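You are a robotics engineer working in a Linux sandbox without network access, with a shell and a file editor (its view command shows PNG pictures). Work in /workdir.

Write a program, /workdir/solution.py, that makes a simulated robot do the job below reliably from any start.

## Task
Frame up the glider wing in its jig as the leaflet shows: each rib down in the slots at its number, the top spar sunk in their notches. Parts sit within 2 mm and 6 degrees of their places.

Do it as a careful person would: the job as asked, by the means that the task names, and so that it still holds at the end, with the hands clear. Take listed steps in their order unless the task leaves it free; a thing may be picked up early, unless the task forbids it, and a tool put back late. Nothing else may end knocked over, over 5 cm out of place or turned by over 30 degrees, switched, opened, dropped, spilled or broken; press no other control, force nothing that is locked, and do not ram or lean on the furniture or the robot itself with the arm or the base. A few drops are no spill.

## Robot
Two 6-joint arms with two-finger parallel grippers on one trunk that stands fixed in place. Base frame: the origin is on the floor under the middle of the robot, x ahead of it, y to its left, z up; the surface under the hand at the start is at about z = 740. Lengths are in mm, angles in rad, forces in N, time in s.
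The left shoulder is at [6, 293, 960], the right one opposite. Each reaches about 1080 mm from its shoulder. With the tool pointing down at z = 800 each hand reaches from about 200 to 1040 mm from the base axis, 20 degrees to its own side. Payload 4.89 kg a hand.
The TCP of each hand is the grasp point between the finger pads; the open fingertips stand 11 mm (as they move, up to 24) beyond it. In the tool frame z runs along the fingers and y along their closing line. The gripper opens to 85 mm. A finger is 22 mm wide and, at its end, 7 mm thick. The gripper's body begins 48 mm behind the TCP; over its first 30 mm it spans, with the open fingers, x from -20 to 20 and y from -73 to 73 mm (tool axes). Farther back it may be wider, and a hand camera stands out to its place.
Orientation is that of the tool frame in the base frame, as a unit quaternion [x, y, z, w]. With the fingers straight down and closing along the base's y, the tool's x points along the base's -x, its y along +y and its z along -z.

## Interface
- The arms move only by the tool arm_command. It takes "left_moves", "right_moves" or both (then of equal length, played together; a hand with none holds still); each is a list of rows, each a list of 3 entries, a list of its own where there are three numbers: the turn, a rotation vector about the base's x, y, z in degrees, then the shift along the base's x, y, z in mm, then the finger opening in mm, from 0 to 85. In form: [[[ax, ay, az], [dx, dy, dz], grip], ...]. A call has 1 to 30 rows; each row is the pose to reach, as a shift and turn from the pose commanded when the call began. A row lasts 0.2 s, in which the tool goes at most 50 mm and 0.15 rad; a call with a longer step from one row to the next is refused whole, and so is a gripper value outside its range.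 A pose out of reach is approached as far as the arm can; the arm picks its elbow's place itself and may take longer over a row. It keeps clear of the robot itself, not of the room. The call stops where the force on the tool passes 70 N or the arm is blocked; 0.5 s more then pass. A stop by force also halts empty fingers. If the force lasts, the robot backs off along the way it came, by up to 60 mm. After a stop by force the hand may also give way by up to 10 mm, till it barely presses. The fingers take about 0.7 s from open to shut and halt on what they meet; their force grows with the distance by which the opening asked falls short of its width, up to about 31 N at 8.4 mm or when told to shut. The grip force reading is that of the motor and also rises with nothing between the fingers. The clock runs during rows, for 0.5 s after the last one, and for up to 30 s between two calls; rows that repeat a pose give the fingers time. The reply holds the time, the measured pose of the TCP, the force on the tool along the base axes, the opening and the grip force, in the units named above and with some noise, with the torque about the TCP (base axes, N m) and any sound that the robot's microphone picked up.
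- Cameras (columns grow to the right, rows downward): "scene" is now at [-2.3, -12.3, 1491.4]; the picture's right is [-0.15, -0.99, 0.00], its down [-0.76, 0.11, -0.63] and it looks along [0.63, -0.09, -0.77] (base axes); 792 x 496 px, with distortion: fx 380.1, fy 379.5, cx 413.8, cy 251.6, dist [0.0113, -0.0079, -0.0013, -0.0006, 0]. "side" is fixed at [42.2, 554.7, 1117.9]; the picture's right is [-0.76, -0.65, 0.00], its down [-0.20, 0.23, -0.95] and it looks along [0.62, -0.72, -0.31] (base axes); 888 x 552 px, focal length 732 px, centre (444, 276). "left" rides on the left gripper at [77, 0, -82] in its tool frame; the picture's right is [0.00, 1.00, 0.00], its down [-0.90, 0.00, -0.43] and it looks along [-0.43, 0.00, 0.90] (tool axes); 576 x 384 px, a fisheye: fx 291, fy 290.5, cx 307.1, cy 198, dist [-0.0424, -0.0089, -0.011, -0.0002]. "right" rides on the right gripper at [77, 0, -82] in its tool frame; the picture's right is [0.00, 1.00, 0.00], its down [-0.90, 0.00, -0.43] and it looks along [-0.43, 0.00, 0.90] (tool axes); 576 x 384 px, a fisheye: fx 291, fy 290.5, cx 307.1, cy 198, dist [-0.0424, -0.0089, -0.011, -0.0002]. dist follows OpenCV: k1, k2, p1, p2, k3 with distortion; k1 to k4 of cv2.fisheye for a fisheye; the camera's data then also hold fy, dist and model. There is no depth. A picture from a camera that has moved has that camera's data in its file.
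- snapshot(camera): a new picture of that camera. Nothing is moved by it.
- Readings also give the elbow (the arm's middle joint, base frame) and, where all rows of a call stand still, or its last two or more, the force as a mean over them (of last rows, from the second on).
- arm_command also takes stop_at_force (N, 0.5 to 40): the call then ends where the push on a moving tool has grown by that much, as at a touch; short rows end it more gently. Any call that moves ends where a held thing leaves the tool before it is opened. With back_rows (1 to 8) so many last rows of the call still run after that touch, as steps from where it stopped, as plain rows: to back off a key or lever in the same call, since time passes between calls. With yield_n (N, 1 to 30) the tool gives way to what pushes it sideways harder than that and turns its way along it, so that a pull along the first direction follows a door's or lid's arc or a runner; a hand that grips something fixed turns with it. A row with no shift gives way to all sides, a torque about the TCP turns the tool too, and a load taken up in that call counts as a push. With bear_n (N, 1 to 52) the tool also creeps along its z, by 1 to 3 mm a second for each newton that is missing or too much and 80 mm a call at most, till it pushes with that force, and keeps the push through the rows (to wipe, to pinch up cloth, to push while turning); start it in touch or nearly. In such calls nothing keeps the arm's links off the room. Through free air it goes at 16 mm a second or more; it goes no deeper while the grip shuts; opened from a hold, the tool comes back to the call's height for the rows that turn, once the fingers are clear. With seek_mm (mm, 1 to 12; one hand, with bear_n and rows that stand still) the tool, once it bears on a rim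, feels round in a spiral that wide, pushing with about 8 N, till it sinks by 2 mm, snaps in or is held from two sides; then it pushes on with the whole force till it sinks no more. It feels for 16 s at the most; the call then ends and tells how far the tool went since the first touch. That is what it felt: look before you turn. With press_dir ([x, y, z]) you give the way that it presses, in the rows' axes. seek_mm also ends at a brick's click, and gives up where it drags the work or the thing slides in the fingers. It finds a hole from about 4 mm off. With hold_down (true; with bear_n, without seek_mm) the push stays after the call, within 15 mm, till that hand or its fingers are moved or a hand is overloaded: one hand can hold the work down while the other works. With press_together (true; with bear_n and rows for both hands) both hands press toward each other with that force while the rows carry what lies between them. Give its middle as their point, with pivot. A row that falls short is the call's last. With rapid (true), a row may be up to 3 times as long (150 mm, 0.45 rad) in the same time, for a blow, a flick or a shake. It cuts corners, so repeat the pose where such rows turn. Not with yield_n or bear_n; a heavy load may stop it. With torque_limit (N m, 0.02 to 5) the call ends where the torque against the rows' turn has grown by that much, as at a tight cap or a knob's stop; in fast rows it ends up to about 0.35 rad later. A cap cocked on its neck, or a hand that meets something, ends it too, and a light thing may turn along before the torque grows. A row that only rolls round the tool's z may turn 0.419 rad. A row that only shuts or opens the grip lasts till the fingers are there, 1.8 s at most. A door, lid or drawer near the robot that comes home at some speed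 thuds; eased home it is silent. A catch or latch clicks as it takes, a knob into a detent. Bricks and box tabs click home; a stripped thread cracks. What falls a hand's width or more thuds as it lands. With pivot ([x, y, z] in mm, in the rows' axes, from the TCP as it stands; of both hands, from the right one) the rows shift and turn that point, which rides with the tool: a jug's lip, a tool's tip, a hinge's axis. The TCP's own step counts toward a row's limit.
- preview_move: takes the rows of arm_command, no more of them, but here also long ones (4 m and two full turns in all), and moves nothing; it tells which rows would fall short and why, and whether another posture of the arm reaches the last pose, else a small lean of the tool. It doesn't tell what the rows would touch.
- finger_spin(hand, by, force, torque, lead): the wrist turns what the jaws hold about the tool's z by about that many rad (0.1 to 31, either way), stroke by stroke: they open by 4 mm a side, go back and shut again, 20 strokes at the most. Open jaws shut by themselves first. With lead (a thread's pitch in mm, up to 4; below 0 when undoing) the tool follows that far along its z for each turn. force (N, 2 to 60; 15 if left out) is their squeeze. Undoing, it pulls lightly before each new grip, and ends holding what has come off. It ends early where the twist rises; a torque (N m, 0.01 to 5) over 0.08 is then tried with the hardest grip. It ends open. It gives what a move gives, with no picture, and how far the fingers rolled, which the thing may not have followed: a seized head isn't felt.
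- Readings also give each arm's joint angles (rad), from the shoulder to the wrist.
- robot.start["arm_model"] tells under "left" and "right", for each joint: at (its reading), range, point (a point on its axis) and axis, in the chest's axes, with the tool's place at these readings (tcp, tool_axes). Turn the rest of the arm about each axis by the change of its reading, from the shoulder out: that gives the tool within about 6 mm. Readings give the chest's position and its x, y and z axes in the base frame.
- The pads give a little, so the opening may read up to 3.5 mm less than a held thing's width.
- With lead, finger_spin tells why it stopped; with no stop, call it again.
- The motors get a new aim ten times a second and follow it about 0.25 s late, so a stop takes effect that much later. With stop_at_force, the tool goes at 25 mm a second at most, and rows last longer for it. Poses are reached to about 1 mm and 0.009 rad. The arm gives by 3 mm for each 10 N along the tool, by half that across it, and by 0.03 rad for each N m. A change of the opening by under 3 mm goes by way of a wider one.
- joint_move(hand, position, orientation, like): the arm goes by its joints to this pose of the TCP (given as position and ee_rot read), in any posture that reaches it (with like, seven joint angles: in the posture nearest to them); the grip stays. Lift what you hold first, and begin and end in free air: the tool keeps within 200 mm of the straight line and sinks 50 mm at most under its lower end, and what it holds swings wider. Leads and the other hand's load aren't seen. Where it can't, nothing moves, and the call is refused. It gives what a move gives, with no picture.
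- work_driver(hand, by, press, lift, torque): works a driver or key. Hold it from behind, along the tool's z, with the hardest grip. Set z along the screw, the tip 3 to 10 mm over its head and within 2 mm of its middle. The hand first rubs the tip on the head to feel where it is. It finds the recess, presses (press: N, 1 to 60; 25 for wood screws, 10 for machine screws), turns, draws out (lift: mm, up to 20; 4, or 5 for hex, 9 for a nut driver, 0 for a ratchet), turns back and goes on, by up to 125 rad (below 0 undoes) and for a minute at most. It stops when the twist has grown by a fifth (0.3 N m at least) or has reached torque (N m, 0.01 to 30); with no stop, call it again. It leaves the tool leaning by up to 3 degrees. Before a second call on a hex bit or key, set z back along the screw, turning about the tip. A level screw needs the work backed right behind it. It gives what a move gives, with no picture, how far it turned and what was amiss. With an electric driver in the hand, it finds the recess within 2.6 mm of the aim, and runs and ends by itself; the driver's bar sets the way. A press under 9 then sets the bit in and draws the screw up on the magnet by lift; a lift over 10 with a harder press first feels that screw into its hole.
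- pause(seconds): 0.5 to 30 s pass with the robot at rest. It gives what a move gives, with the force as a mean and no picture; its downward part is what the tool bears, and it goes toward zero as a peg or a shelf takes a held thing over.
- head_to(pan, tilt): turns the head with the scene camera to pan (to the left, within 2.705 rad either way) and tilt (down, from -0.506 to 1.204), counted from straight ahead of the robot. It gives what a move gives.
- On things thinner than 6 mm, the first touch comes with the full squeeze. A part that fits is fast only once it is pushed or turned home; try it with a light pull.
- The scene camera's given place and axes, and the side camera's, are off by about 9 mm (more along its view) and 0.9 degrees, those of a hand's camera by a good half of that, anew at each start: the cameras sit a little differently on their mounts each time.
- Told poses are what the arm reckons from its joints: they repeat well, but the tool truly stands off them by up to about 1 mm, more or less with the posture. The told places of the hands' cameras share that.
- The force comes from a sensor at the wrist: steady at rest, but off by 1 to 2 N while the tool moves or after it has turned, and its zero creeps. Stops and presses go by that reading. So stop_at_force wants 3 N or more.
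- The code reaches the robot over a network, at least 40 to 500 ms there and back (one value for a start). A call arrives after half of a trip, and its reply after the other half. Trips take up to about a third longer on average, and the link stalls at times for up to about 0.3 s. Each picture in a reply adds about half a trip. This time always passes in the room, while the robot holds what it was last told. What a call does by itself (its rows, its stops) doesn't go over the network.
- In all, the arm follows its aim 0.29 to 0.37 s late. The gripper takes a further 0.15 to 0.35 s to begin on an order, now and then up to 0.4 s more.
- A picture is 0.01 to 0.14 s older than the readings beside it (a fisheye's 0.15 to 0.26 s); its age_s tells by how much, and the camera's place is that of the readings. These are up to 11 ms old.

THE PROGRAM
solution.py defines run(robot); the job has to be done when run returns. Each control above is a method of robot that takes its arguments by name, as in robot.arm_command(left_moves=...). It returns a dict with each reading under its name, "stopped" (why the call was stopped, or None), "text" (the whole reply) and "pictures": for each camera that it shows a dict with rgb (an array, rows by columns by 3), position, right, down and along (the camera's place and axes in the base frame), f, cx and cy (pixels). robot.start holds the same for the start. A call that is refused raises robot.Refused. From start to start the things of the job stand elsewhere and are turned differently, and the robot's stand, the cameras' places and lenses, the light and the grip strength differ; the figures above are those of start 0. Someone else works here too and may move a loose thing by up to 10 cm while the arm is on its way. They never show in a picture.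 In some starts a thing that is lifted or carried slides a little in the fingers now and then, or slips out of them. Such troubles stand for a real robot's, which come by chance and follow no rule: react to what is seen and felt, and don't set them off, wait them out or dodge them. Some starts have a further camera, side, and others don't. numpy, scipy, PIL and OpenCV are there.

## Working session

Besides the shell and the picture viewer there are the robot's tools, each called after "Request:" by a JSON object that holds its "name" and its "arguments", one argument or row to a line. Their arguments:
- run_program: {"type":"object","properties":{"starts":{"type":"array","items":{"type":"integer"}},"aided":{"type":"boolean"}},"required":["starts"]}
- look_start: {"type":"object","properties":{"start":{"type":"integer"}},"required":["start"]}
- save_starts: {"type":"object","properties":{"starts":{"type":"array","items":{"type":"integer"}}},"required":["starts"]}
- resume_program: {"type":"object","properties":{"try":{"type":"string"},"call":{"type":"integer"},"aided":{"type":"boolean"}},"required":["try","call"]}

Start 0 reads:
t: 0.0
left_position: [557.2, 61.7, 1093.0]
left_ee_rot: [0.0, 1.0, 0.0, 0.0]
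left_force: [0.0, 0.0, 0.0]
left_moment: [0.0, 0.0, 0.0]
left_gripper_width: 85.3
left_gripper_force: 0.0
left_joint angles: [0.405, 0.257, 0.0, 1.407, 1.663, 1.571, 0.405]
left_elbow: [156.2, 371.0, 1371.0]
right_position: [451.3, -417.1, 1017.3]
right_ee_rot: [0.0, 1.0, 0.0, 0.0]
right_force: [0.0, 0.0, 0.0]
right_moment: [0.0, 0.0, 0.0]
right_gripper_width: 85.3
right_gripper_force: 0.0
right_joint angles: [-0.344, -0.257, 0.0, 2.117, 1.861, 1.571, -0.342]
right_elbow: [-39.1, -377.1, 1370.9]
chest position: [-0.1, -0.0, 960.0]
chest axes: [[1.0, 0.0004, 0.0], [-0.0004, 1.0, 0.0], [0.0, 0.0, 1.0]]
head pan, tilt: [-0.147, 0.883]
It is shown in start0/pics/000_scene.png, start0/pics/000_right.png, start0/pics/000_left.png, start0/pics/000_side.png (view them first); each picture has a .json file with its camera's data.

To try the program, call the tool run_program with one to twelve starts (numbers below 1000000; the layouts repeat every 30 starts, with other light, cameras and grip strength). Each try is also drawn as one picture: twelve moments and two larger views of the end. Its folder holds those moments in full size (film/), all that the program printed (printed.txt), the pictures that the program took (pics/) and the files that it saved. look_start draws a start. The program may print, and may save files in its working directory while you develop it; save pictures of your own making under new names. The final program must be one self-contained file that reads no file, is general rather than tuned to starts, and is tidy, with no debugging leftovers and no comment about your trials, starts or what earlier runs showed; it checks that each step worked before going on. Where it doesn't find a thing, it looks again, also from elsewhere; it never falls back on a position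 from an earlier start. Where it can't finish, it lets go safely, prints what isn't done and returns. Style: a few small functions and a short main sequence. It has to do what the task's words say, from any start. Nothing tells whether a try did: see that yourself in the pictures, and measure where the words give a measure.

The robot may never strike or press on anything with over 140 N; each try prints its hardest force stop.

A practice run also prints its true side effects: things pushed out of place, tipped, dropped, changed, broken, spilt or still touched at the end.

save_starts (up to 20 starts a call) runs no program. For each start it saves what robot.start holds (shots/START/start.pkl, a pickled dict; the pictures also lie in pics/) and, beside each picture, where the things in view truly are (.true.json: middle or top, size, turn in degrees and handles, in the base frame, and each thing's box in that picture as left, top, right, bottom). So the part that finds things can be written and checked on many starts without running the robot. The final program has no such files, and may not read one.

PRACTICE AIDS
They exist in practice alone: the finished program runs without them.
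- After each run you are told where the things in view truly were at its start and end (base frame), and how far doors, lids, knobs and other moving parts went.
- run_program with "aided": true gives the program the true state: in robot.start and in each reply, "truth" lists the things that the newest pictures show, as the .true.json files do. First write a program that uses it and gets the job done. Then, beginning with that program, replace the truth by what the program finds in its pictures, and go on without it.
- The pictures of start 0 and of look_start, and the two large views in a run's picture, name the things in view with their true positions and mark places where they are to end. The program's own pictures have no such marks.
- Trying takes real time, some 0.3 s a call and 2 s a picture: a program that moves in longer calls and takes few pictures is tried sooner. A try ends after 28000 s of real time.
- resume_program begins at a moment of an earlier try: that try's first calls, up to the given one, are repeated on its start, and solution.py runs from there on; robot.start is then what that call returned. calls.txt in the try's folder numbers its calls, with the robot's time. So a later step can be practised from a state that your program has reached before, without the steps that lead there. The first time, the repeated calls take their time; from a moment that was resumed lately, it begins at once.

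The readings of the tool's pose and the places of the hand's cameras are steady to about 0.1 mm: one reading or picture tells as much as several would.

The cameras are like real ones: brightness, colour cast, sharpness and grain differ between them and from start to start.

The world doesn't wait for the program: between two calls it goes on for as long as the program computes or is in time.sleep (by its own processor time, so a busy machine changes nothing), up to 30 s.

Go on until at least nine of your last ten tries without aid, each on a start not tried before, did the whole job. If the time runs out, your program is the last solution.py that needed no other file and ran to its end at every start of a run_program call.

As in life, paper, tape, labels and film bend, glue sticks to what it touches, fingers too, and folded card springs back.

```bash
cd /workdir; ls -laR . | head -50; cat start0/pics/*.json; nproc; free -g; python3 -c "import cv2,numpy,scipy;print(cv2.__version__,numpy.__version__,scipy.__version__)"
```

```text
.:
total 16
drwxr-xr-x  4 agent agent 4096 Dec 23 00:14 .
drwxr-xr-x 22 root  root  4096 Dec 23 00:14 ..
drwxr-xr-x  2 agent agent 4096 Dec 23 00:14 pics
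drwxr-xr-x  3 agent agent 4096 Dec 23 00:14 start0

./pics:
total 8
drwxr-xr-x 2 agent agent 4096 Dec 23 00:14 .
drwxr-xr-x 4 agent agent 4096 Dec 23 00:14 ..

./start0:
total 12
drwxr-xr-x 3 agent agent 4096 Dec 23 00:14 .
drwxr-xr-x 4 agent agent 4096 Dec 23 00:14 ..
drwxr-xr-x 2 agent agent 4096 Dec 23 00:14 pics

./start0/pics:
total 1920
drwxr-xr-x 2 agent agent   4096 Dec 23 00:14 .
drwxr-xr-x 3 agent agent   4096 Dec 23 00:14 ..
-rw-r--r-- 1 agent agent    272 Jan  1  1970 000_left.json
-rw-r--r-- 1 agent agent 346107 Jan  1  1970 000_left.png
-rw-r--r-- 1 agent agent    273 Jan  1  1970 000_right.json
-rw-r--r-- 1 agent agent 327269 Jan  1  1970 000_right.png
-rw-r--r-- 1 agent agent    276 Jan  1  1970 000_scene.json
-rw-r--r-- 1 agent agent 542598 Jan  1  1970 000_scene.png
-rw-r--r-- 1 agent agent    196 Jan  1  1970 000_side.json
-rw-r--r-- 1 agent agent 718936 Jan  1  1970 000_side.png
{"position": [479.5, 61.3, 1174.4], "right": [0.0008, 1.0, -0.0001], "down": [0.9035, -0.0008, 0.4287], "along": [0.4287, -0.0004, -0.9035], "f": 291.0, "cx": 307.1, "cy": 198.0, "fy": 290.5, "dist": [-0.0424, -0.0089, -0.011, -0.0002], "model": "fisheye", "age_s": 0.187}{"position": [374.7, -418.2, 1100.2], "right": [0.0011, 1.0, 0.0003], "down": [0.9032, -0.0011, 0.4293], "along": [0.4293, -0.0002, -0.9032], "f": 291.0, "cx": 307.1, "cy": 198.0, "fy": 290.5, "dist": [-0.0424, -0.0089, -0.011, -0.0002], "model": "fisheye", "age_s": 0.183}{"position": [-2.3, -12.3, 1491.4], "right": [-0.1452, -0.9894, 0.0], "down": [-0.7648, 0.1122, -0.6345], "along": [0.6278, -0.0921, -0.7729], "f": 380.1, "cx": 413.8, "cy": 251.6, "fy": 379.5, "dist": [0.0113, -0.0079, -0.0013, -0.0006, 0], "model": "radial", "age_s": 0.028}{"position": [42.2, 554.7, 1117.9], "right": [-0.7577, -0.6526, 0.0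], "down": [-0.2015, 0.2339, -0.9512], "along": [0.6208, -0.7207, -0.3087], "f": 732.0, "cx": 444.0, "cy": 276.0, "age_s": 0.054}2
               total        used        free      shared  buff/cache   available
Mem:               3           0           3           0           0           3
Swap:              0           0           0
4.12.0 2.3.5 1.16.1
```

View /workdir/start0/pics/000_scene.png

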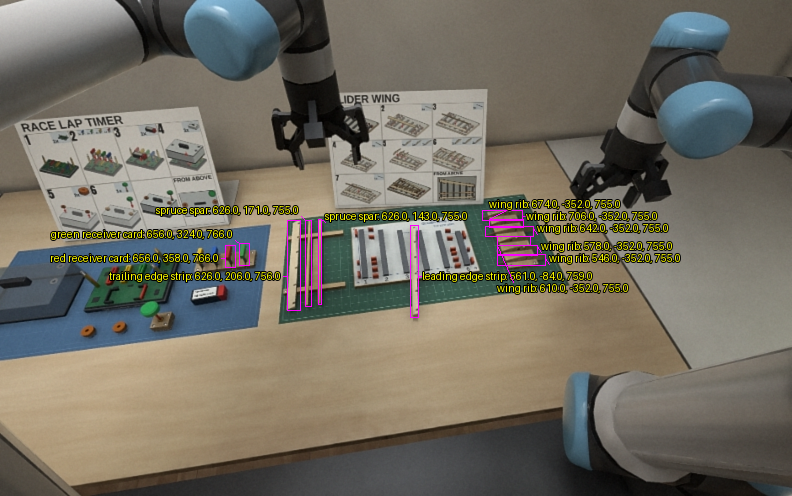

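View /workdir/start0/pics/000_right.png

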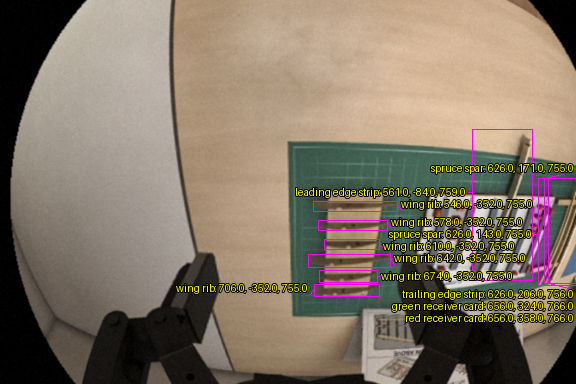

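View /workdir/start0/pics/000_left.png

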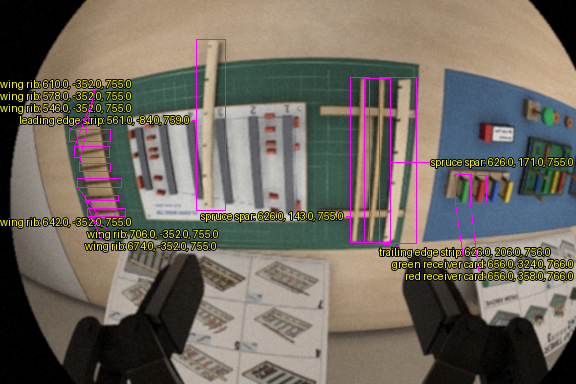

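View /workdir/start0/pics/000_side.png

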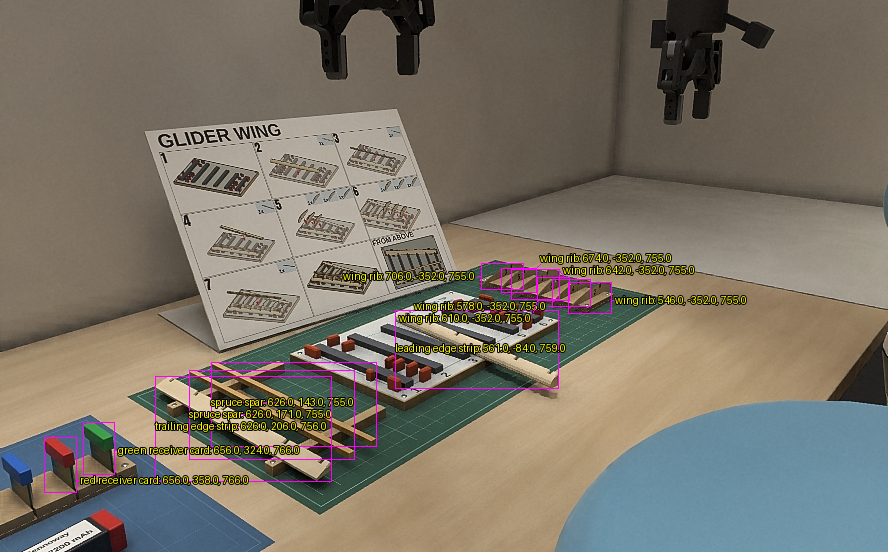

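Request:
{"name": "save_starts", "arguments": {
  "starts": [0,1,2,3,4,5,6,7,8,9,10,11,12,13,14,15,16,17,18,19]
}}

```text
shots/0: start.pkl, pics/000_scene.true.json, pics/000_right.true.json, pics/000_left.true.json, pics/000_side.true.json
shots/1: start.pkl, pics/000_scene.true.json, pics/000_right.true.json, pics/000_left.true.json, pics/000_side.true.json
shots/2: start.pkl, pics/000_scene.true.json, pics/000_right.true.json, pics/000_left.true.json, pics/000_side.true.json
shots/3: start.pkl, pics/000_scene.true.json, pics/000_right.true.json, pics/000_left.true.json, pics/000_side.true.json
shots/4: start.pkl, pics/000_scene.true.json, pics/000_right.true.json, pics/000_left.true.json, pics/000_side.true.json
shots/5: start.pkl, pics/000_scene.true.json, pics/000_right.true.json, pics/000_left.true.json, pics/000_side.true.json
shots/6: start.pkl, pics/000_scene.true.json, pics/000_right.true.json, pics/000_left.true.json, pics/000_side.true.json
shots/7: start.pkl, pics/000_scene.true.json, pics/000_right.true.json, pics/000_left.true.json, pics/000_side.true.json
shots/8: start.pkl, pics/000_scene.true.json, pics/000_right.true.json, pics/000_left.true.json, pics/000_side.true.json
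shots/9: start.pkl, pics/000_scene.true.json, pics/000_right.true.json, pics/000_left.true.json, pics/000_side.true.json
shots/10: start.pkl, pics/000_scene.true.json, pics/000_right.true.json, pics/000_left.true.json, pics/000_side.true.json
shots/11: start.pkl, pics/000_scene.true.json, pics/000_right.true.json, pics/000_left.true.json, pics/000_side.true.json
shots/12: start.pkl, pics/000_scene.true.json, pics/000_right.true.json, pics/000_left.true.json, pics/000_side.true.json
shots/13: start.pkl, pics/000_scene.true.json, pics/000_right.true.json, pics/000_left.true.json, pics/000_side.true.json
shots/14: start.pkl, pics/000_scene.true.json, pics/000_right.true.json, pics/000_left.true.json, pics/000_side.true.json
shots/15: start.pkl, pics/000_scene.true.json, pics/000_right.true.json, pics/000_left.true.json, pics/000_side.true.json
shots/16: start.pkl, pics/000_scene.true.json, pics/000_right.true.json, pics/000_left.true.json, pics/000_side.true.json
shots/17: start.pkl, pics/000_scene.true.json, pics/000_right.true.json, pics/000_left.true.json, pics/000_side.true.json
shots/18: start.pkl, pics/000_scene.true.json, pics/000_right.true.json, pics/000_left.true.json, pics/000_side.true.json
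shots/19: start.pkl, pics/000_scene.true.json, pics/000_right.true.json, pics/000_left.true.json, pics/000_side.true.json
```

```bash
cd /workdir; ls -R shots | head -40; cat shots/0/pics/*scene.true.json
```

```text
shots:
0
1
10
11
12
13
14
15
16
17
18
19
2
3
4
5
6
7
8
9

shots/0:
pics
start.pkl

shots/0/pics:
000_left.json
000_left.png
000_left.true.json
000_right.json
000_right.png
000_right.true.json
000_scene.json
000_scene.png
000_scene.true.json
000_side.json
000_side.png
000_side.true.json

{"time_s": 0.0, "things": [{"name": "leading edge strip", "centre": [561.0, -84.0, 759.0], "size": [270.0, 13.0, 14.0], "yaw": 173.0, "tilt": 0, "foot_top_z": [752.0, 767.0], "box": [410, 225, 418, 317]}, {"name": "spruce spar", "centre": [626.0, 143.0, 755.0], "size": [270.0, 6.0, 6.0], "yaw": 0.0, "tilt": 0, "foot_top_z": [752.0, 758.0], "box": [318, 219, 321, 304]}, {"name": "spruce spar", "centre": [626.0, 171.0, 755.0], "size": [270.0, 6.0, 6.0], "yaw": 0.0, "tilt": 0, "foot_top_z": [752.0, 758.0], "box": [305, 220, 311, 306]}, {"name": "trailing edge strip", "centre": [626.0, 206.0, 756.0], "size": [270.0, 69.0, 7.0], "yaw": 10.0, "tilt": 0, "foot_top_z": [752.0, 759.0], "box": [287, 220, 300, 310]}, {"name": "wing rib", "centre": [642.0, -352.0, 755.0], "size": [3.0, 129.0, 21.0], "yaw": 0.0, "tilt": 0, "foot_top_z": [744.0, 765.0], "box": [485, 226, 533, 236]}, {"name": "wing rib", "centre": [546.0, -352.0, 755.0], "size": [3.0, 120.0, 21.0], "yaw": 0.0, "tilt": 0, "foot_top_z": [744.0, 765.0], "box": [497, 254, 545, 265]}, {"name": "wing rib", "centre": [706.0, -352.0, 755.0], "size": [3.0, 111.0, 21.0], "yaw": 0.0, "tilt": 0, "foot_top_z": [744.0, 765.0], "box": [482, 210, 522, 220]}, {"name": "wing rib", "centre": [578.0, -352.0, 755.0], "size": [3.0, 102.0, 21.0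], "yaw": 0.0, "tilt": 0, "foot_top_z": [744.0, 765.0], "box": [497, 245, 537, 255]}, {"name": "wing rib", "centre": [674.0, -352.0, 755.0], "size": [3.0, 93.0, 21.0], "yaw": 0.0, "tilt": 0, "foot_top_z": [744.0, 765.0], "box": [489, 219, 523, 227]}, {"name": "wing rib", "centre": [610.0, -352.0, 755.0], "size": [3.0, 84.0, 21.0], "yaw": 0.0, "tilt": 0, "foot_top_z": [744.0, 765.0], "box": [497, 236, 530, 245]}, {"name": "green receiver card", "centre": [656.0, 324.0, 766.0], "size": [9.0, 40.0, 43.0], "yaw": -90.0, "tilt": 1, "foot_top_z": [744.0, 787.0], "box": [239, 243, 249, 265]}, {"name": "red receiver card", "centre": [656.0, 358.0, 766.0], "size": [9.0, 40.0, 43.0], "yaw": -90.0, "tilt": 1, "foot_top_z": [744.0, 787.0], "box": [225, 245, 235, 267]}]}
```

Request:
{"name": "save_starts", "arguments": {
  "starts": [20,21,22,23,24,25,26,27,28,29]
}}

```text
shots/20: start.pkl, pics/000_scene.true.json, pics/000_right.true.json, pics/000_left.true.json, pics/000_side.true.json
shots/21: start.pkl, pics/000_scene.true.json, pics/000_right.true.json, pics/000_left.true.json, pics/000_side.true.json
shots/22: start.pkl, pics/000_scene.true.json, pics/000_right.true.json, pics/000_left.true.json, pics/000_side.true.json
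shots/23: start.pkl, pics/000_scene.true.json, pics/000_right.true.json, pics/000_left.true.json, pics/000_side.true.json
shots/24: start.pkl, pics/000_scene.true.json, pics/000_right.true.json, pics/000_left.true.json, pics/000_side.true.json
shots/25: start.pkl, pics/000_scene.true.json, pics/000_right.true.json, pics/000_left.true.json, pics/000_side.true.json
shots/26: start.pkl, pics/000_scene.true.json, pics/000_right.true.json, pics/000_left.true.json, pics/000_side.true.json
shots/27: start.pkl, pics/000_scene.true.json, pics/000_right.true.json, pics/000_left.true.json, pics/000_side.true.json
shots/28: start.pkl, pics/000_scene.true.json, pics/000_right.true.json, pics/000_left.true.json, pics/000_side.true.json
shots/29: start.pkl, pics/000_scene.true.json, pics/000_right.true.json, pics/000_left.true.json, pics/000_side.true.json
```

```bash
cd /workdir; cat > summ.py <<'E'
import json,glob,pickle,numpy as np
for s in range(30):
    th={}
    for f in sorted(glob.glob(f'shots/{s}/pics/*.true.json')):
        for t in json.load(open(f))['things']:
            th[(t['name'],tuple(t['centre']))]=t
    st=pickle.load(open(f'shots/{s}/start.pkl','rb'))
    print('==',s,st['left_position'],st['right_position'],st['chest position'],list(st['pictures']),st['head pan, tilt'],[ (p['rgb'].shape[:2],p['f'],p.get('model')) for p in st['pictures'].values()])
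    for k,t in th.items():
        print('   ',t['name'],t['centre'],t['size'],t['yaw'],t['tilt'],t['foot_top_z'],{a:b for a,b in t.items() if a not in('name','centre','size','yaw','tilt','foot_top_z','box')})
E
python3 summ.py > summ.txt; head -130 summ.txt; python3 -c "
import pickle
st=pickle.load(open('shots/0/start.pkl','rb'))
for k,v in st.items():
    if k!='pictures': print(k,v)
print({k:v for k,v in st['pictures']['left'].items() if k!='rgb'})
"
```

```text
== 0 [557.2, 61.7, 1093.0] [451.3, -417.1, 1017.3] [-0.1, -0.0, 960.0] ['scene', 'right', 'left', 'side'] [-0.147, 0.883] [((496, 792), 380.1, 'radial'), ((384, 576), 291.0, 'fisheye'), ((384, 576), 291.0, 'fisheye'), ((552, 888), 732.0, None)]
    leading edge strip [561.0, -84.0, 759.0] [270.0, 13.0, 14.0] 173.0 0 [752.0, 767.0] {}
    spruce spar [626.0, 143.0, 755.0] [270.0, 6.0, 6.0] 0.0 0 [752.0, 758.0] {}
    spruce spar [626.0, 171.0, 755.0] [270.0, 6.0, 6.0] 0.0 0 [752.0, 758.0] {}
    trailing edge strip [626.0, 206.0, 756.0] [270.0, 69.0, 7.0] 10.0 0 [752.0, 759.0] {}
    wing rib [642.0, -352.0, 755.0] [3.0, 129.0, 21.0] 0.0 0 [744.0, 765.0] {}
    wing rib [546.0, -352.0, 755.0] [3.0, 120.0, 21.0] 0.0 0 [744.0, 765.0] {}
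    wing rib [706.0, -352.0, 755.0] [3.0, 111.0, 21.0] 0.0 0 [744.0, 765.0] {}
    wing rib [578.0, -352.0, 755.0] [3.0, 102.0, 21.0] 0.0 0 [744.0, 765.0] {}
    wing rib [674.0, -352.0, 755.0] [3.0, 93.0, 21.0] 0.0 0 [744.0, 765.0] {}
    wing rib [610.0, -352.0, 755.0] [3.0, 84.0, 21.0] 0.0 0 [744.0, 765.0] {}
    green receiver card [656.0, 324.0, 766.0] [9.0, 40.0, 43.0] -90.0 1 [744.0, 787.0] {}
    red receiver card [656.0, 358.0, 766.0] [9.0, 40.0, 43.0] -90.0 1 [744.0, 787.0] {}
== 1 [559.5, 31.7, 1093.1] [633.6, -472.3, 1041.0] [0.0, -0.1, 959.9] ['scene', 'right', 'left', 'side'] [-0.204, 0.85] [((496, 792), 318.0, 'radial'), ((384, 576), 291.0, 'fisheye'), ((384, 576), 291.0, 'fisheye'), ((552, 888), 758.3, None)]
    leading edge strip [688.0, 46.0, 759.0] [270.0, 13.0, 14.0] 177.0 0 [752.0, 767.0] {}
    spruce spar [676.0, 93.0, 755.0] [270.0, 6.0, 6.0] 0.0 0 [752.0, 758.0] {}
    spruce spar [676.0, 121.0, 755.0] [270.0, 6.0, 6.0] 0.0 0 [752.0, 758.0] {}
    trailing edge strip [676.0, 156.0, 756.0] [270.0, 69.0, 7.0] 10.0 0 [752.0, 759.0] {}
    wing rib [692.0, -402.0, 755.0] [3.0, 129.0, 21.0] 0.0 0 [744.0, 765.0] {}
    wing rib [596.0, -402.0, 755.0] [3.0, 120.0, 21.0] 0.0 0 [744.0, 765.0] {}
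    wing rib [756.0, -402.0, 755.0] [3.0, 111.0, 21.0] 0.0 0 [744.0, 765.0] {}
    wing rib [628.0, -402.0, 755.0] [3.0, 102.0, 21.0] 0.0 0 [744.0, 765.0] {}
    wing rib [724.0, -402.0, 755.0] [3.0, 93.0, 21.0] 0.0 0 [744.0, 765.0] {}
    wing rib [660.0, -402.0, 755.0] [3.0, 84.0, 21.0] 0.0 0 [744.0, 765.0] {}
    wing leaflet [901.0, -238.0, 873.0] [420.0, 193.0, 265.0] -94.0 0 [740.0, 1005.0] {}
    green receiver card [706.0, 274.0, 766.0] [9.0, 40.0, 43.0] -90.0 1 [744.0, 787.0] {}
    red receiver card [706.0, 308.0, 766.0] [9.0, 40.0, 43.0] -90.0 1 [744.0, 787.0] {}
== 2 [541.3, 145.8, 1048.8] [619.6, -488.4, 996.7] [-0.0, -0.0, 960.1] ['scene', 'right', 'left', 'side'] [-0.103, 0.897] [((496, 792), 318.7, 'radial'), ((384, 576), 291.0, 'fisheye'), ((384, 576), 291.0, 'fisheye'), ((552, 888), 758.3, None)]
    leading edge strip [588.0, 86.0, 759.0] [270.0, 13.0, 14.0] -179.0 0 [752.0, 767.0] {}
    spruce spar [608.0, 114.0, 755.0] [270.0, 6.0, 6.0] 0.0 0 [752.0, 758.0] {}
    spruce spar [626.0, 169.0, 755.0] [270.0, 6.0, 6.0] 3.0 0 [752.0, 758.0] {}
    trailing edge strip [626.0, 206.0, 756.0] [270.0, 69.0, 7.0] 10.0 0 [752.0, 759.0] {}
    wing rib [642.0, -352.0, 755.0] [3.0, 129.0, 21.0] 0.0 0 [744.0, 765.0] {}
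    wing rib [546.0, -352.0, 755.0] [3.0, 120.0, 21.0] 0.0 0 [744.0, 765.0] {}
    wing rib [706.0, -352.0, 755.0] [3.0, 111.0, 21.0] 0.0 0 [744.0, 765.0] {}
    wing rib [578.0, -352.0, 755.0] [3.0, 102.0, 21.0] 0.0 0 [744.0, 765.0] {}
    wing rib [674.0, -352.0, 755.0] [3.0, 93.0, 21.0] 0.0 0 [744.0, 765.0] {}
    wing rib [610.0, -352.0, 755.0] [3.0, 84.0, 21.0] 0.0 0 [744.0, 765.0] {}
    green receiver card [656.0, 324.0, 766.0] [9.0, 40.0, 43.0] -90.0 1 [744.0, 787.0] {}
    red receiver card [656.0, 358.0, 766.0] [9.0, 40.0, 43.0] -90.0 1 [744.0, 787.0] {}
    blue receiver card [656.0, 392.0, 766.0] [9.0, 40.0, 43.0] -90.0 1 [744.0, 787.0] {}
    timer battery [556.0, 395.0, 752.0] [72.0, 30.0, 24.0] -86.0 0 [740.0, 764.0] {}
    yellow receiver card [656.0, 426.0, 766.0] [9.0, 40.0, 43.0] -90.0 1 [744.0, 787.0] {}
    timer antenna [501.0, 485.0, 776.0] [34.0, 34.0, 65.0] 90.0 0 [744.0, 809.0] {}
== 3 [554.3, 83.0, 1025.9] [662.8, -444.0, 1002.0] [-0.0, 0.1, 960.0] ['scene', 'right', 'left', 'side'] [-0.044, 0.878] [((496, 792), 340.5, 'radial'), ((384, 576), 291.0, 'fisheye'), ((384, 576), 291.0, 'fisheye'), ((552, 888), 758.3, None)]
    leading edge strip [626.0, 109.0, 759.0] [270.0, 13.0, 14.0] 0.0 0 [752.0, 767.0] {}
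    spruce spar [626.0, 143.0, 755.0] [270.0, 6.0, 6.0] 0.0 0 [752.0, 758.0] {}
    spruce spar [626.0, 171.0, 755.0] [270.0, 6.0, 6.0] 0.0 0 [752.0, 758.0] {}
    trailing edge strip [626.0, 206.0, 756.0] [270.0, 69.0, 7.0] 10.0 0 [752.0, 759.0] {}
    wing rib [642.0, -352.0, 755.0] [3.0, 129.0, 21.0] 0.0 0 [744.0, 765.0] {}
    wing rib [546.0, -352.0, 755.0] [3.0, 120.0, 21.0] 0.0 0 [744.0, 765.0] {}
    wing rib [706.0, -352.0, 755.0] [3.0, 111.0, 21.0] 0.0 0 [744.0, 765.0] {}
    wing rib [578.0, -352.0, 755.0] [3.0, 102.0, 21.0] 0.0 0 [744.0, 765.0] {}
    wing rib [674.0, -352.0, 755.0] [3.0, 93.0, 21.0] 0.0 0 [744.0, 765.0] {}
    wing rib [610.0, -352.0, 755.0] [3.0, 84.0, 21.0] 0.0 0 [744.0, 765.0] {}
    green receiver card [656.0, 324.0, 766.0] [9.0, 40.0, 43.0] -90.0 1 [744.0, 787.0] {}
    wing leaflet [873.0, -169.0, 873.0] [420.0, 193.0, 265.0] -92.0 0 [740.0, 1005.0] {}
    red receiver card [656.0, 358.0, 766.0] [9.0, 40.0, 43.0] -90.0 1 [744.0, 787.0] {}
    blue receiver card [656.0, 392.0, 766.0] [9.0, 40.0, 43.0] -90.0 1 [744.0, 787.0] {}
    timer battery [556.0, 395.0, 752.0] [72.0, 30.0, 24.0] -86.0 0 [740.0, 764.0] {}
    yellow receiver card [656.0, 426.0, 766.0] [9.0, 40.0, 43.0] -90.0 1 [744.0, 787.0] {}
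== 4 [548.4, 115.7, 1002.1] [509.2, -427.3, 1054.5] [0.2, -0.0, 960.0] ['scene', 'right', 'left', 'side'] [-0.044, 0.88] [((496, 792), 394.3, 'radial'), ((384, 576), 291.0, 'fisheye'), ((384, 576), 291.0, 'fisheye'), ((552, 888), 758.3, None)]
    leading edge strip [626.0, 109.0, 759.0] [270.0, 13.0, 14.0] 0.0 0 [752.0, 767.0] {}
    spruce spar [626.0, 143.0, 755.0] [270.0, 6.0, 6.0] 0.0 0 [752.0, 758.0] {}
    spruce spar [626.0, 171.0, 755.0] [270.0, 6.0, 6.0] 0.0 0 [752.0, 758.0] {}
    trailing edge strip [626.0, 206.0, 756.0] [270.0, 69.0, 7.0] 10.0 0 [752.0, 759.0] {}
    wing rib [642.0, -352.0, 755.0] [3.0, 129.0, 21.0] 0.0 0 [744.0, 765.0] {}
    wing rib [546.0, -352.0, 755.0] [3.0, 120.0, 21.0] 0.0 0 [744.0, 765.0] {}
    wing rib [706.0, -352.0, 755.0] [3.0, 111.0, 21.0] 0.0 0 [744.0, 765.0] {}
    wing rib [578.0, -352.0, 755.0] [3.0, 102.0, 21.0] 0.0 0 [744.0, 765.0] {}
    wing rib [674.0, -352.0, 755.0] [3.0, 93.0, 21.0] 0.0 0 [744.0, 765.0] {}
    wing rib [610.0, -352.0, 755.0] [3.0, 84.0, 21.0] 0.0 0 [744.0, 765.0] {}
    green receiver card [656.0, 324.0, 766.0] [9.0, 40.0, 43.0] -90.0 1 [744.0, 787.0] {}
    red receiver card [656.0, 358.0, 766.0] [9.0, 40.0, 43.0] -90.0 1 [744.0, 787.0] {}
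    blue receiver card [656.0, 392.0, 766.0] [9.0, 40.0, 43.0] -90.0 1 [744.0, 787.0] {}
    timer battery [556.0, 395.0, 752.0] [72.0, 30.0, 24.0] -86.0 0 [740.0, 764.0] {}
    yellow receiver card [656.0, 426.0, 766.0] [9.0, 40.0, 43.0] -90.0 1 [744.0, 787.0] {}
    timer antenna [501.0, 485.0, 776.0] [34.0, 34.0, 65.0] 90.0 0 [744.0, 809.0] {}
== 5 [560.6, 17.0, 1077.7] [522.2, -478.0, 1069.1] [-0.1, -0.1, 959.9] ['scene', 'right', 'left', 'side'] [-0.168, 0.869] [((496, 792), 373.1, 'radial'), ((384, 576), 291.0, 'fisheye'), ((384, 576), 291.0, 'fisheye'), ((552, 888), 742.6, None)]
    leading edge strip [620.0, 37.0, 759.0] [270.0, 13.0, 14.0] 168.0 0 [752.0, 767.0] {}
    spruce spar [624.0, 92.0, 755.0] [270.0, 6.0, 6.0] 0.0 0 [752.0, 758.0] {}
    spruce spar [626.0, 121.0, 755.0] [270.0, 6.0, 6.0] 0.0 0 [752.0, 758.0] {}
    trailing edge strip [626.0, 156.0, 756.0] [270.0, 69.0, 7.0] 10.0 0 [752.0, 759.0] {}
    wing rib [642.0, -402.0, 755.0] [3.0, 129.0, 21.0] 0.0 0 [744.0, 765.0] {}
    wing rib [546.0, -402.0, 755.0] [3.0, 120.0, 21.0] 0.0 0 [744.0, 765.0] {}
    wing rib [706.0, -402.0, 755.0] [3.0, 111.0, 21.0] 0.0 0 [744.0, 765.0] {}
    wing rib [578.0, -402.0, 755.0] [3.0, 102.0, 21.0] 0.0 0 [744.0, 765.0] {}
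    wing rib [674.0, -402.0, 755.0] [3.0, 93.0, 21.0] 0.0 0 [744.0, 765.0] {}
    wing rib [610.0, -402.0, 755.0] [3.0, 84.0, 21.0] 0.0 0 [744.0, 765.0] {}
    green receiver card [656.0, 274.0, 766.0] [9.0, 40.0, 43.0] -90.0 1 [744.0, 787.0] {}
    red receiver card [656.0, 308.0, 766.0] [9.0, 40.0, 43.0] -90.0 1 [744.0, 787.0] {}
    wing leaflet [883.0, -142.0, 873.0] [420.0, 193.0, 265.0] -92.0 0 [740.0, 1005.0] {}
== 6 [551.5, 101.4, 991.9] [592.5, -411.6, 1014.3] [-0.2, -0.0, 960.1] ['scene', 'right', 'left', 'side'] [-0.047, 0.876] [((496, 792), 364.3, 'radial'), ((384, 576), 291.0, 'fisheye'), ((384, 576), 291.0, 'fisheye'), ((552, 888), 706.8, None)]
    leading edge strip [626.0, 109.0, 759.0] [270.0, 13.0, 14.0] 0.0 0 [752.0, 767.0] {}
    spruce spar [626.0, 143.0, 755.0] [270.0, 6.0, 6.0] 0.0 0 [752.0, 758.0] {}
    spruce spar [626.0, 171.0, 755.0] [270.0, 6.0, 6.0] 0.0 0 [752.0, 758.0] {}
    trailing edge strip [626.0, 206.0, 756.0] [270.0, 69.0, 7.0] 10.0 0 [752.0, 759.0] {}
    wing rib [642.0, -352.0, 755.0] [3.0, 129.0, 21.0] 0.0 0 [744.0, 765.0] {}
    wing rib [546.0, -352.0, 755.0] [3.0, 120.0, 21.0] 0.0 0 [744.0, 765.0] {}
    wing rib [706.0, -352.0, 755.0] [3.0, 111.0, 21.0] 0.0 0 [744.0, 765.0] {}
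    wing rib [578.0, -352.0, 755.0] [3.0, 102.0, 21.0] 0.0 0 [744.0, 765.0] {}
    wing rib [674.0, -352.0, 755.0] [3.0, 93.0, 21.0] 0.0 0 [744.0, 765.0] {}
    wing rib [610.0, -352.0, 755.0] [3.0, 84.0, 21.0] 0.0 0 [744.0, 765.0] {}
    green receiver card [656.0, 324.0, 766.0] [9.0, 40.0, 43.0] -90.0 1 [744.0, 787.0] {}
    red receiver card [656.0, 358.0, 766.0] [9.0, 40.0, 43.0] -90.0 1 [744.0, 787.0] {}
    blue receiver card [656.0, 392.0, 766.0] [9.0, 40.0, 43.0] -90.0 1 [744.0, 787.0] {}
    timer battery [556.0, 395.0, 752.0] [72.0, 30.0, 24.0] -86.0 0 [740.0, 764.0] {}
    wing leaflet [872.0, -214.0, 873.0] [420.0, 193.0, 265.0] -95.0 0 [740.0, 1005.0] {}
    yellow receiver card [656.0, 426.0, 766.0] [9.0, 40.0, 43.0] -90.0 1 [744.0, 787.0] {}
== 7 [591.0, 108.6, 1075.0] [638.2, -479.7, 1090.4] [-0.1, -0.1, 959.8] ['scene', 'right', 'left', 'side'] [-0.066, 0.909] [((496, 792), 358.6, 'radial'), ((384, 576), 291.0, 'fisheye'), ((384, 576), 291.0, 'fisheye'), ((552, 888), 758.3, None)]
    leading edge strip [563.0, 86.0, 758.0] [270.0, 13.0, 14.0] 176.0 5 [740.0, 776.0] {}
    spruce spar [606.0, 123.0, 755.0] [270.0, 6.0, 6.0] 0.0 0 [752.0, 758.0] {}
    spruce spar [626.0, 171.0, 755.0] [270.0, 6.0, 6.0] 0.0 0 [752.0, 758.0] {}
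    trailing edge strip [627.0, 203.0, 756.0] [270.0, 69.0, 7.0] 6.0 0 [752.0, 759.0] {}
    wing rib [642.0, -352.0, 755.0] [3.0, 129.0, 21.0] 0.0 0 [744.0, 765.0] {}
    wing rib [546.0, -352.0, 755.0] [3.0, 120.0, 21.0] 0.0 0 [744.0, 765.0] {}
    wing rib [706.0, -352.0, 755.0] [3.0, 111.0, 21.0] 0.0 0 [744.0, 765.0] {}
    wing rib [578.0, -352.0, 755.0] [3.0, 102.0, 21.0] 0.0 0 [744.0, 765.0] {}
    wing rib [674.0, -352.0, 755.0] [3.0, 93.0, 21.0] 0.0 0 [744.0, 765.0] {}
    wing rib [610.0, -352.0, 755.0] [3.0, 84.0, 21.0] 0.0 0 [744.0, 765.0] {}
    green receiver card [656.0, 324.0, 766.0] [9.0, 40.0, 43.0] -90.0 1 [744.0, 787.0] {}
    red receiver card [656.0, 358.0, 766.0] [9.0, 40.0, 43.0] -90.0 1 [744.0, 787.0] {}
    blue receiver card [656.0, 392.0, 766.0] [9.0, 40.0, 43.0] -90.0 1 [744.0, 787.0] {}
    timer battery [556.0, 395.0, 752.0] [72.0, 30.0, 24.0] -86.0 0 [740.0, 764.0] {}
    yellow receiver card [656.0, 426.0, 766.0] [9.0, 40.0, 43.0] -90.0 1 [744.0, 787.0] {}
    wing leaflet [878.0, -214.0, 873.0] [420.0, 193.0, 265.0] -90.0 0 [740.0, 1005.0] {}
== 8 [559.3, 37.9, 1079.6] [632.3, -487.5, 1064.5] [0.0, -0.0, 959.9] ['scene', 'right', 'left', 'side'] [-0.208, 0.915] [((496, 792), 353.5, 'radial'), ((384, 576), 291.0, 'fisheye'), ((384, 576), 291.0, 'fisheye'), ((552, 888), 632.8, None)]
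    leading edge strip [463.0, -153.0, 754.0] [270.0, 13.0, 14.0] 131.0 4 [740.0, 769.0] {}
    spruce spar [608.0, 128.0, 755.0] [270.0, 6.0, 6.0] -3.0 0 [752.0, 758.0] {}
    spruce spar [626.0, 171.0, 755.0] [270.0, 6.0, 6.0] 0.0 0 [752.0, 758.0] {}
stopped None
text t: 0.0
left_position: [557.2, 61.7, 1093.0]
left_ee_rot: [0.0, 1.0, 0.0, 0.0]
left_force: [0.0, 0.0, 0.0]
left_moment: [0.0, 0.0, 0.0]
left_gripper_width: 85.3
left_gripper_force: 0.0
left_joint angles: [0.405, 0.257, 0.0, 1.407, 1.663, 1.571, 0.405]
left_elbow: [156.2, 371.0, 1371.0]
right_position: [451.3, -417.1, 1017.3]
right_ee_rot: [0.0, 1.0, 0.0, 0.0]
right_force: [0.0, 0.0, 0.0]
right_moment: [0.0, 0.0, 0.0]
right_gripper_width: 85.3
right_gripper_force: 0.0
right_joint angles: [-0.344, -0.257, 0.0, 2.117, 1.861, 1.571, -0.342]
right_elbow: [-39.1, -377.1, 1370.9]
chest position: [-0.1, -0.0, 960.0]
chest axes: [[1.0, 0.0004, 0.0], [-0.0004, 1.0, 0.0], [0.0, 0.0, 1.0]]
head pan, tilt: [-0.147, 0.883]
t 0.0
left_position [557.2, 61.7, 1093.0]
left_ee_rot [0.0, 1.0, 0.0, 0.0]
left_force [0.0, 0.0, 0.0]
left_moment [0.0, 0.0, 0.0]
left_gripper_width 85.3
left_gripper_force 0.0
left_joint angles [0.405, 0.257, 0.0, 1.407, 1.663, 1.571, 0.405]
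left_elbow [156.2, 371.0, 1371.0]
right_position [451.3, -417.1, 1017.3]
right_ee_rot [0.0, 1.0, 0.0, 0.0]
right_force [0.0, 0.0, 0.0]
right_moment [0.0, 0.0, 0.0]
right_gripper_width 85.3
right_gripper_force 0.0
right_joint angles [-0.344, -0.257, 0.0, 2.117, 1.861, 1.571, -0.342]
right_elbow [-39.1, -377.1, 1370.9]
chest position [-0.1, -0.0, 960.0]
chest axes [[1.0, 0.0004, 0.0], [-0.0004, 1.0, 0.0], [0.0, 0.0, 1.0]]
head pan, tilt [-0.147, 0.883]
arm_model {'left': {'at': [0.40422, 0.25639, 0.0, 1.40639, 1.6626, 1.57045, 0.40439], 'range': [[-2.96706, 2.96706], [-1.65806, 1.95477], [0.0, 0.0], [0.03491, 2.86234], [-1.15192, 4.76475], [-2.96706, 2.96706], [-3.05433, 3.05433]], 'point': [[60.0, 420.0, 0.0], [5.7, 293.1, 0.0], [5.7, 293.1, 0.0], [156.3, 371.2, 411.1], [515.2, 217.7, 375.1], [465.3, 100.9, 375.1], [557.2, 61.6, 275.1]], 'axis': [[0.0, 0.0, -1.0], [0.3933, 0.9194, 0.0], [0.0, 0.0, 0.0], [0.3933, 0.9194, 0.0], [-0.3933, -0.9194, 0.0], [0.9194, -0.3933, -0.0001], [0.0002, 0.0003, 1.0]], 'slides': [False, False, False, False, False, False, False], 'tcp': [557.2, 61.5, 133.0], 'tool_axes': [[-1.0, -0.0003, 0.0002], [-0.0003, 1.0, -0.0003], [-0.0002, -0.0003, -1.0]]}, 'right': {'at': [-0.34296, -0.25726, 0.0, 2.11691, 1.85982, 1.57062, -0.34296], 'range': [[-2.96706, 2.96706], [-1.65806, 1.95477], [0.0, 0.0], [0.03491, 2.86234], [-1.15192, 4.76475], [-2.96706, 2.96706], [-3.05433, 3.05433]], 'point': [[60.0, -420.0, 0.0], [106.4, -290.0, 0.0], [106.4, -290.0, 0.0], [-39.5, -377.1, 411.0], [314.4, -503.4, 299.3], [357.1, -383.8, 299.3], [451.3, -417.4, 199.3]], 'axis': [[0.0, 0.0, 1.0], [0.3363, 0.9418, 0.0], [0.0, 0.0, 0.0], [0.3363, 0.9418, 0.0], [-0.3363, -0.9418, 0.0], [-0.9418, 0.3363, -0.0002], [0.0002, 0.0001, -1.0]], 'slides': [False, False, False, False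, False, False, False], 'tcp': [451.3, -417.4, 57.3], 'tool_axes': [[-1.0, 0.0, -0.0002], [0.0, 1.0, 0.0001], [0.0002, 0.0001, -1.0]]}}
{'position': array([ 479.5,   61.3, 1174.4]), 'right': array([ 8.e-04,  1.e+00, -1.e-04]), 'down': array([ 9.035e-01, -8.000e-04,  4.287e-01]), 'along': array([ 4.287e-01, -4.000e-04, -9.035e-01]), 'f': 291.0, 'cx': 307.1, 'cy': 198.0, 'fy': 290.5, 'dist': array([-0.0424, -0.0089, -0.011 , -0.0002]), 'model': 'fisheye', 'age_s': 0.187}
```

```bash
cd /workdir; python3 - <<'E'
import json,glob,pickle,numpy as np
for s in range(30):
    th={}
    for f in sorted(glob.glob(f'shots/{s}/pics/*.true.json')):
        for t in json.load(open(f))['things']:
            th[(t['name'],tuple(t['centre']))]=t
    st=pickle.load(open(f'shots/{s}/start.pkl','rb'))
    o=f'{s} '
    for k,t in th.items():
        if 'strip' in t['name'] or 'spar' in t['name']:
            o+=f"{t['name'][0]}{[int(c) for c in t['centre']]}{int(t['yaw'])}/{t['tilt']} ".replace(', ',',')
    r=[t for t in th.values() if 'rib' in t['name']]
    o+=str([int(t['centre'][0]) for t in r])+str(set((t['centre'][1],t['yaw']) for t in r))+str(r[0]['size'][1])
    print(o, len(st['pictures']))
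import cv2
ims=[cv2.imread(f'shots/{s}/pics/000_scene.png')[60:400,100:700] for s in range(30)]
for k in range(3):
    im=[cv2.putText(ims[i].copy(),str(i),(10,30),0,1,(0,255,255),2) for i in range(k*10,k*10+10)]+[ims[0]*0]*2
    cv2.imwrite(f'pics/m{k}.png',np.vstack([np.hstack(im[i*3:i*3+3]) for i in range(4)]))
E
```

```text
0 l[561,-84,759]173/0 s[626,143,755]0/0 s[626,171,755]0/0 t[626,206,756]10/0 [642, 546, 706, 578, 674, 610]{(-352.0, 0.0)}129.0 4
1 l[688,46,759]177/0 s[676,93,755]0/0 s[676,121,755]0/0 t[676,156,756]10/0 [692, 596, 756, 628, 724, 660]{(-402.0, 0.0)}129.0 4
2 l[588,86,759]-179/0 s[608,114,755]0/0 s[626,169,755]3/0 t[626,206,756]10/0 [642, 546, 706, 578, 674, 610]{(-352.0, 0.0)}129.0 4
3 l[626,109,759]0/0 s[626,143,755]0/0 s[626,171,755]0/0 t[626,206,756]10/0 [642, 546, 706, 578, 674, 610]{(-352.0, 0.0)}129.0 4
4 l[626,109,759]0/0 s[626,143,755]0/0 s[626,171,755]0/0 t[626,206,756]10/0 [642, 546, 706, 578, 674, 610]{(-352.0, 0.0)}129.0 4
5 l[620,37,759]168/0 s[624,92,755]0/0 s[626,121,755]0/0 t[626,156,756]10/0 [642, 546, 706, 578, 674, 610]{(-402.0, 0.0)}129.0 4
6 l[626,109,759]0/0 s[626,143,755]0/0 s[626,171,755]0/0 t[626,206,756]10/0 [642, 546, 706, 578, 674, 610]{(-352.0, 0.0)}129.0 4
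7 l[563,86,758]176/5 s[606,123,755]0/0 s[626,171,755]0/0 t[627,203,756]6/0 [642, 546, 706, 578, 674, 610]{(-352.0, 0.0)}129.0 4
8 l[463,-153,754]131/4 s[608,128,755]-3/0 s[626,171,755]0/0 t[628,206,756]10/0 [642, 546, 706, 578, 674, 610]{(-352.0, 0.0)}129.0 4
9 l[626,109,759]0/0 s[626,143,755]0/0 s[626,171,755]0/0 t[626,206,756]10/0 [642, 546, 706, 578, 674, 610]{(-352.0, 0.0)}129.0 4
10 l[626,109,759]0/0 s[628,138,755]1/0 s[626,171,755]0/0 t[626,206,756]10/0 [642, 546, 706, 578, 674, 610]{(-352.0, 0.0)}129.0 4
11 l[626,59,759]0/0 s[626,93,755]0/0 s[627,124,755]1/0 t[626,156,756]10/0 [642, 546, 706, 578, 674, 610]{(-402.0, 0.0)}129.0 4
12 l[793,-94,756]71/10 s[676,93,755]0/0 s[676,121,755]0/0 t[676,156,756]10/0 [692, 596, 756, 628, 724, 660]{(-402.0, 0.0)}129.0 4
13 l[763,-87,759]83/0 s[585,113,755]-9/0 s[676,171,755]0/0 t[676,206,756]10/0 [692, 596, 756, 628, 724, 660]{(-352.0, 0.0)}129.0 4
14 l[733,-46,757]-107/13 s[624,124,755]-4/0 s[626,171,755]0/0 t[626,206,756]10/0 [642, 546, 706, 578, 674, 610]{(-352.0, 0.0)}129.0 4
15 l[626,109,759]0/0 s[626,143,755]0/0 s[626,171,755]0/0 t[626,206,756]10/0 [642, 546, 706, 578, 674, 610]{(-352.0, 0.0)}129.0 4
16 l[547,62,759]-172/0 s[647,129,755]1/0 s[626,171,755]0/0 t[626,206,756]10/0 [642, 546, 706, 578, 674, 610]{(-352.0, 0.0)}129.0 4
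17 l[686,-44,759]-3/0 s[677,93,755]2/0 s[695,123,755]1/0 t[676,206,756]10/0 [692, 596, 756, 628, 724, 660]{(-352.0, 0.0)}129.0 4
18 l[626,109,759]0/0 s[626,143,755]0/0 s[626,171,755]0/0 t[626,206,756]10/0 [642, 546, 706, 578, 674, 610]{(-352.0, 0.0)}129.0 4
19 l[626,109,759]0/0 s[626,143,755]0/0 s[626,171,755]0/0 t[626,206,756]10/0 [642, 546, 706, 578, 674, 610]{(-352.0, 0.0)}129.0 4
20 l[626,109,759]0/0 s[626,143,755]0/0 s[626,171,755]0/0 t[631,210,756]11/0 [642, 546, 706, 578, 674, 610]{(-352.0, 0.0)}129.0 4
21 l[601,32,754]169/77 s[726,93,755]0/0 s[726,121,755]0/0 t[726,156,756]10/0 [742, 646, 806, 678, 774, 710]{(-402.0, 0.0)}129.0 4
22 l[738,-24,747]-85/0 s[626,143,755]0/0 s[542,117,755]-1/0 t[626,206,756]10/0 [642, 546, 706, 578, 674, 610]{(-352.0, 0.0)}129.0 4
23 l[726,59,759]0/0 s[726,93,755]0/0 s[726,121,755]0/0 t[726,156,756]10/0 [742, 646, 806, 678, 774, 710]{(-402.0, 0.0)}129.0 4
24 l[676,59,759]0/0 s[676,93,755]0/0 s[676,121,755]0/0 t[676,156,756]10/0 [692, 596, 756, 628, 724, 660]{(-402.0, 0.0)}129.0 4
25 l[626,109,759]0/0 s[626,143,755]0/0 s[623,174,755]-1/0 t[626,206,756]10/0 [642, 546, 706, 578, 674, 610]{(-352.0, 0.0)}129.0 4
26 l[461,-144,754]56/5 s[606,121,755]-3/0 s[626,171,755]0/0 t[626,206,756]10/0 [642, 546, 706, 578, 674, 610]{(-352.0, 0.0)}129.0 4
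27 l[532,71,746]-178/90 s[626,143,755]0/0 s[626,171,755]0/0 t[626,206,756]10/0 [642, 546, 706, 578, 674, 610]{(-352.0, 0.0)}129.0 4
28 l[626,109,759]0/0 s[628,135,755]0/0 s[626,171,755]0/0 t[626,206,756]10/0 [642, 546, 706, 578, 674, 610]{(-352.0, 0.0)}129.0 4
29 l[770,-103,747]-88/0 s[644,105,751]15/4 s[625,168,755]-2/0 t[626,206,756]10/0 [642, 546, 706, 578, 674, 610]{(-352.0, 0.0)}129.0 4
```

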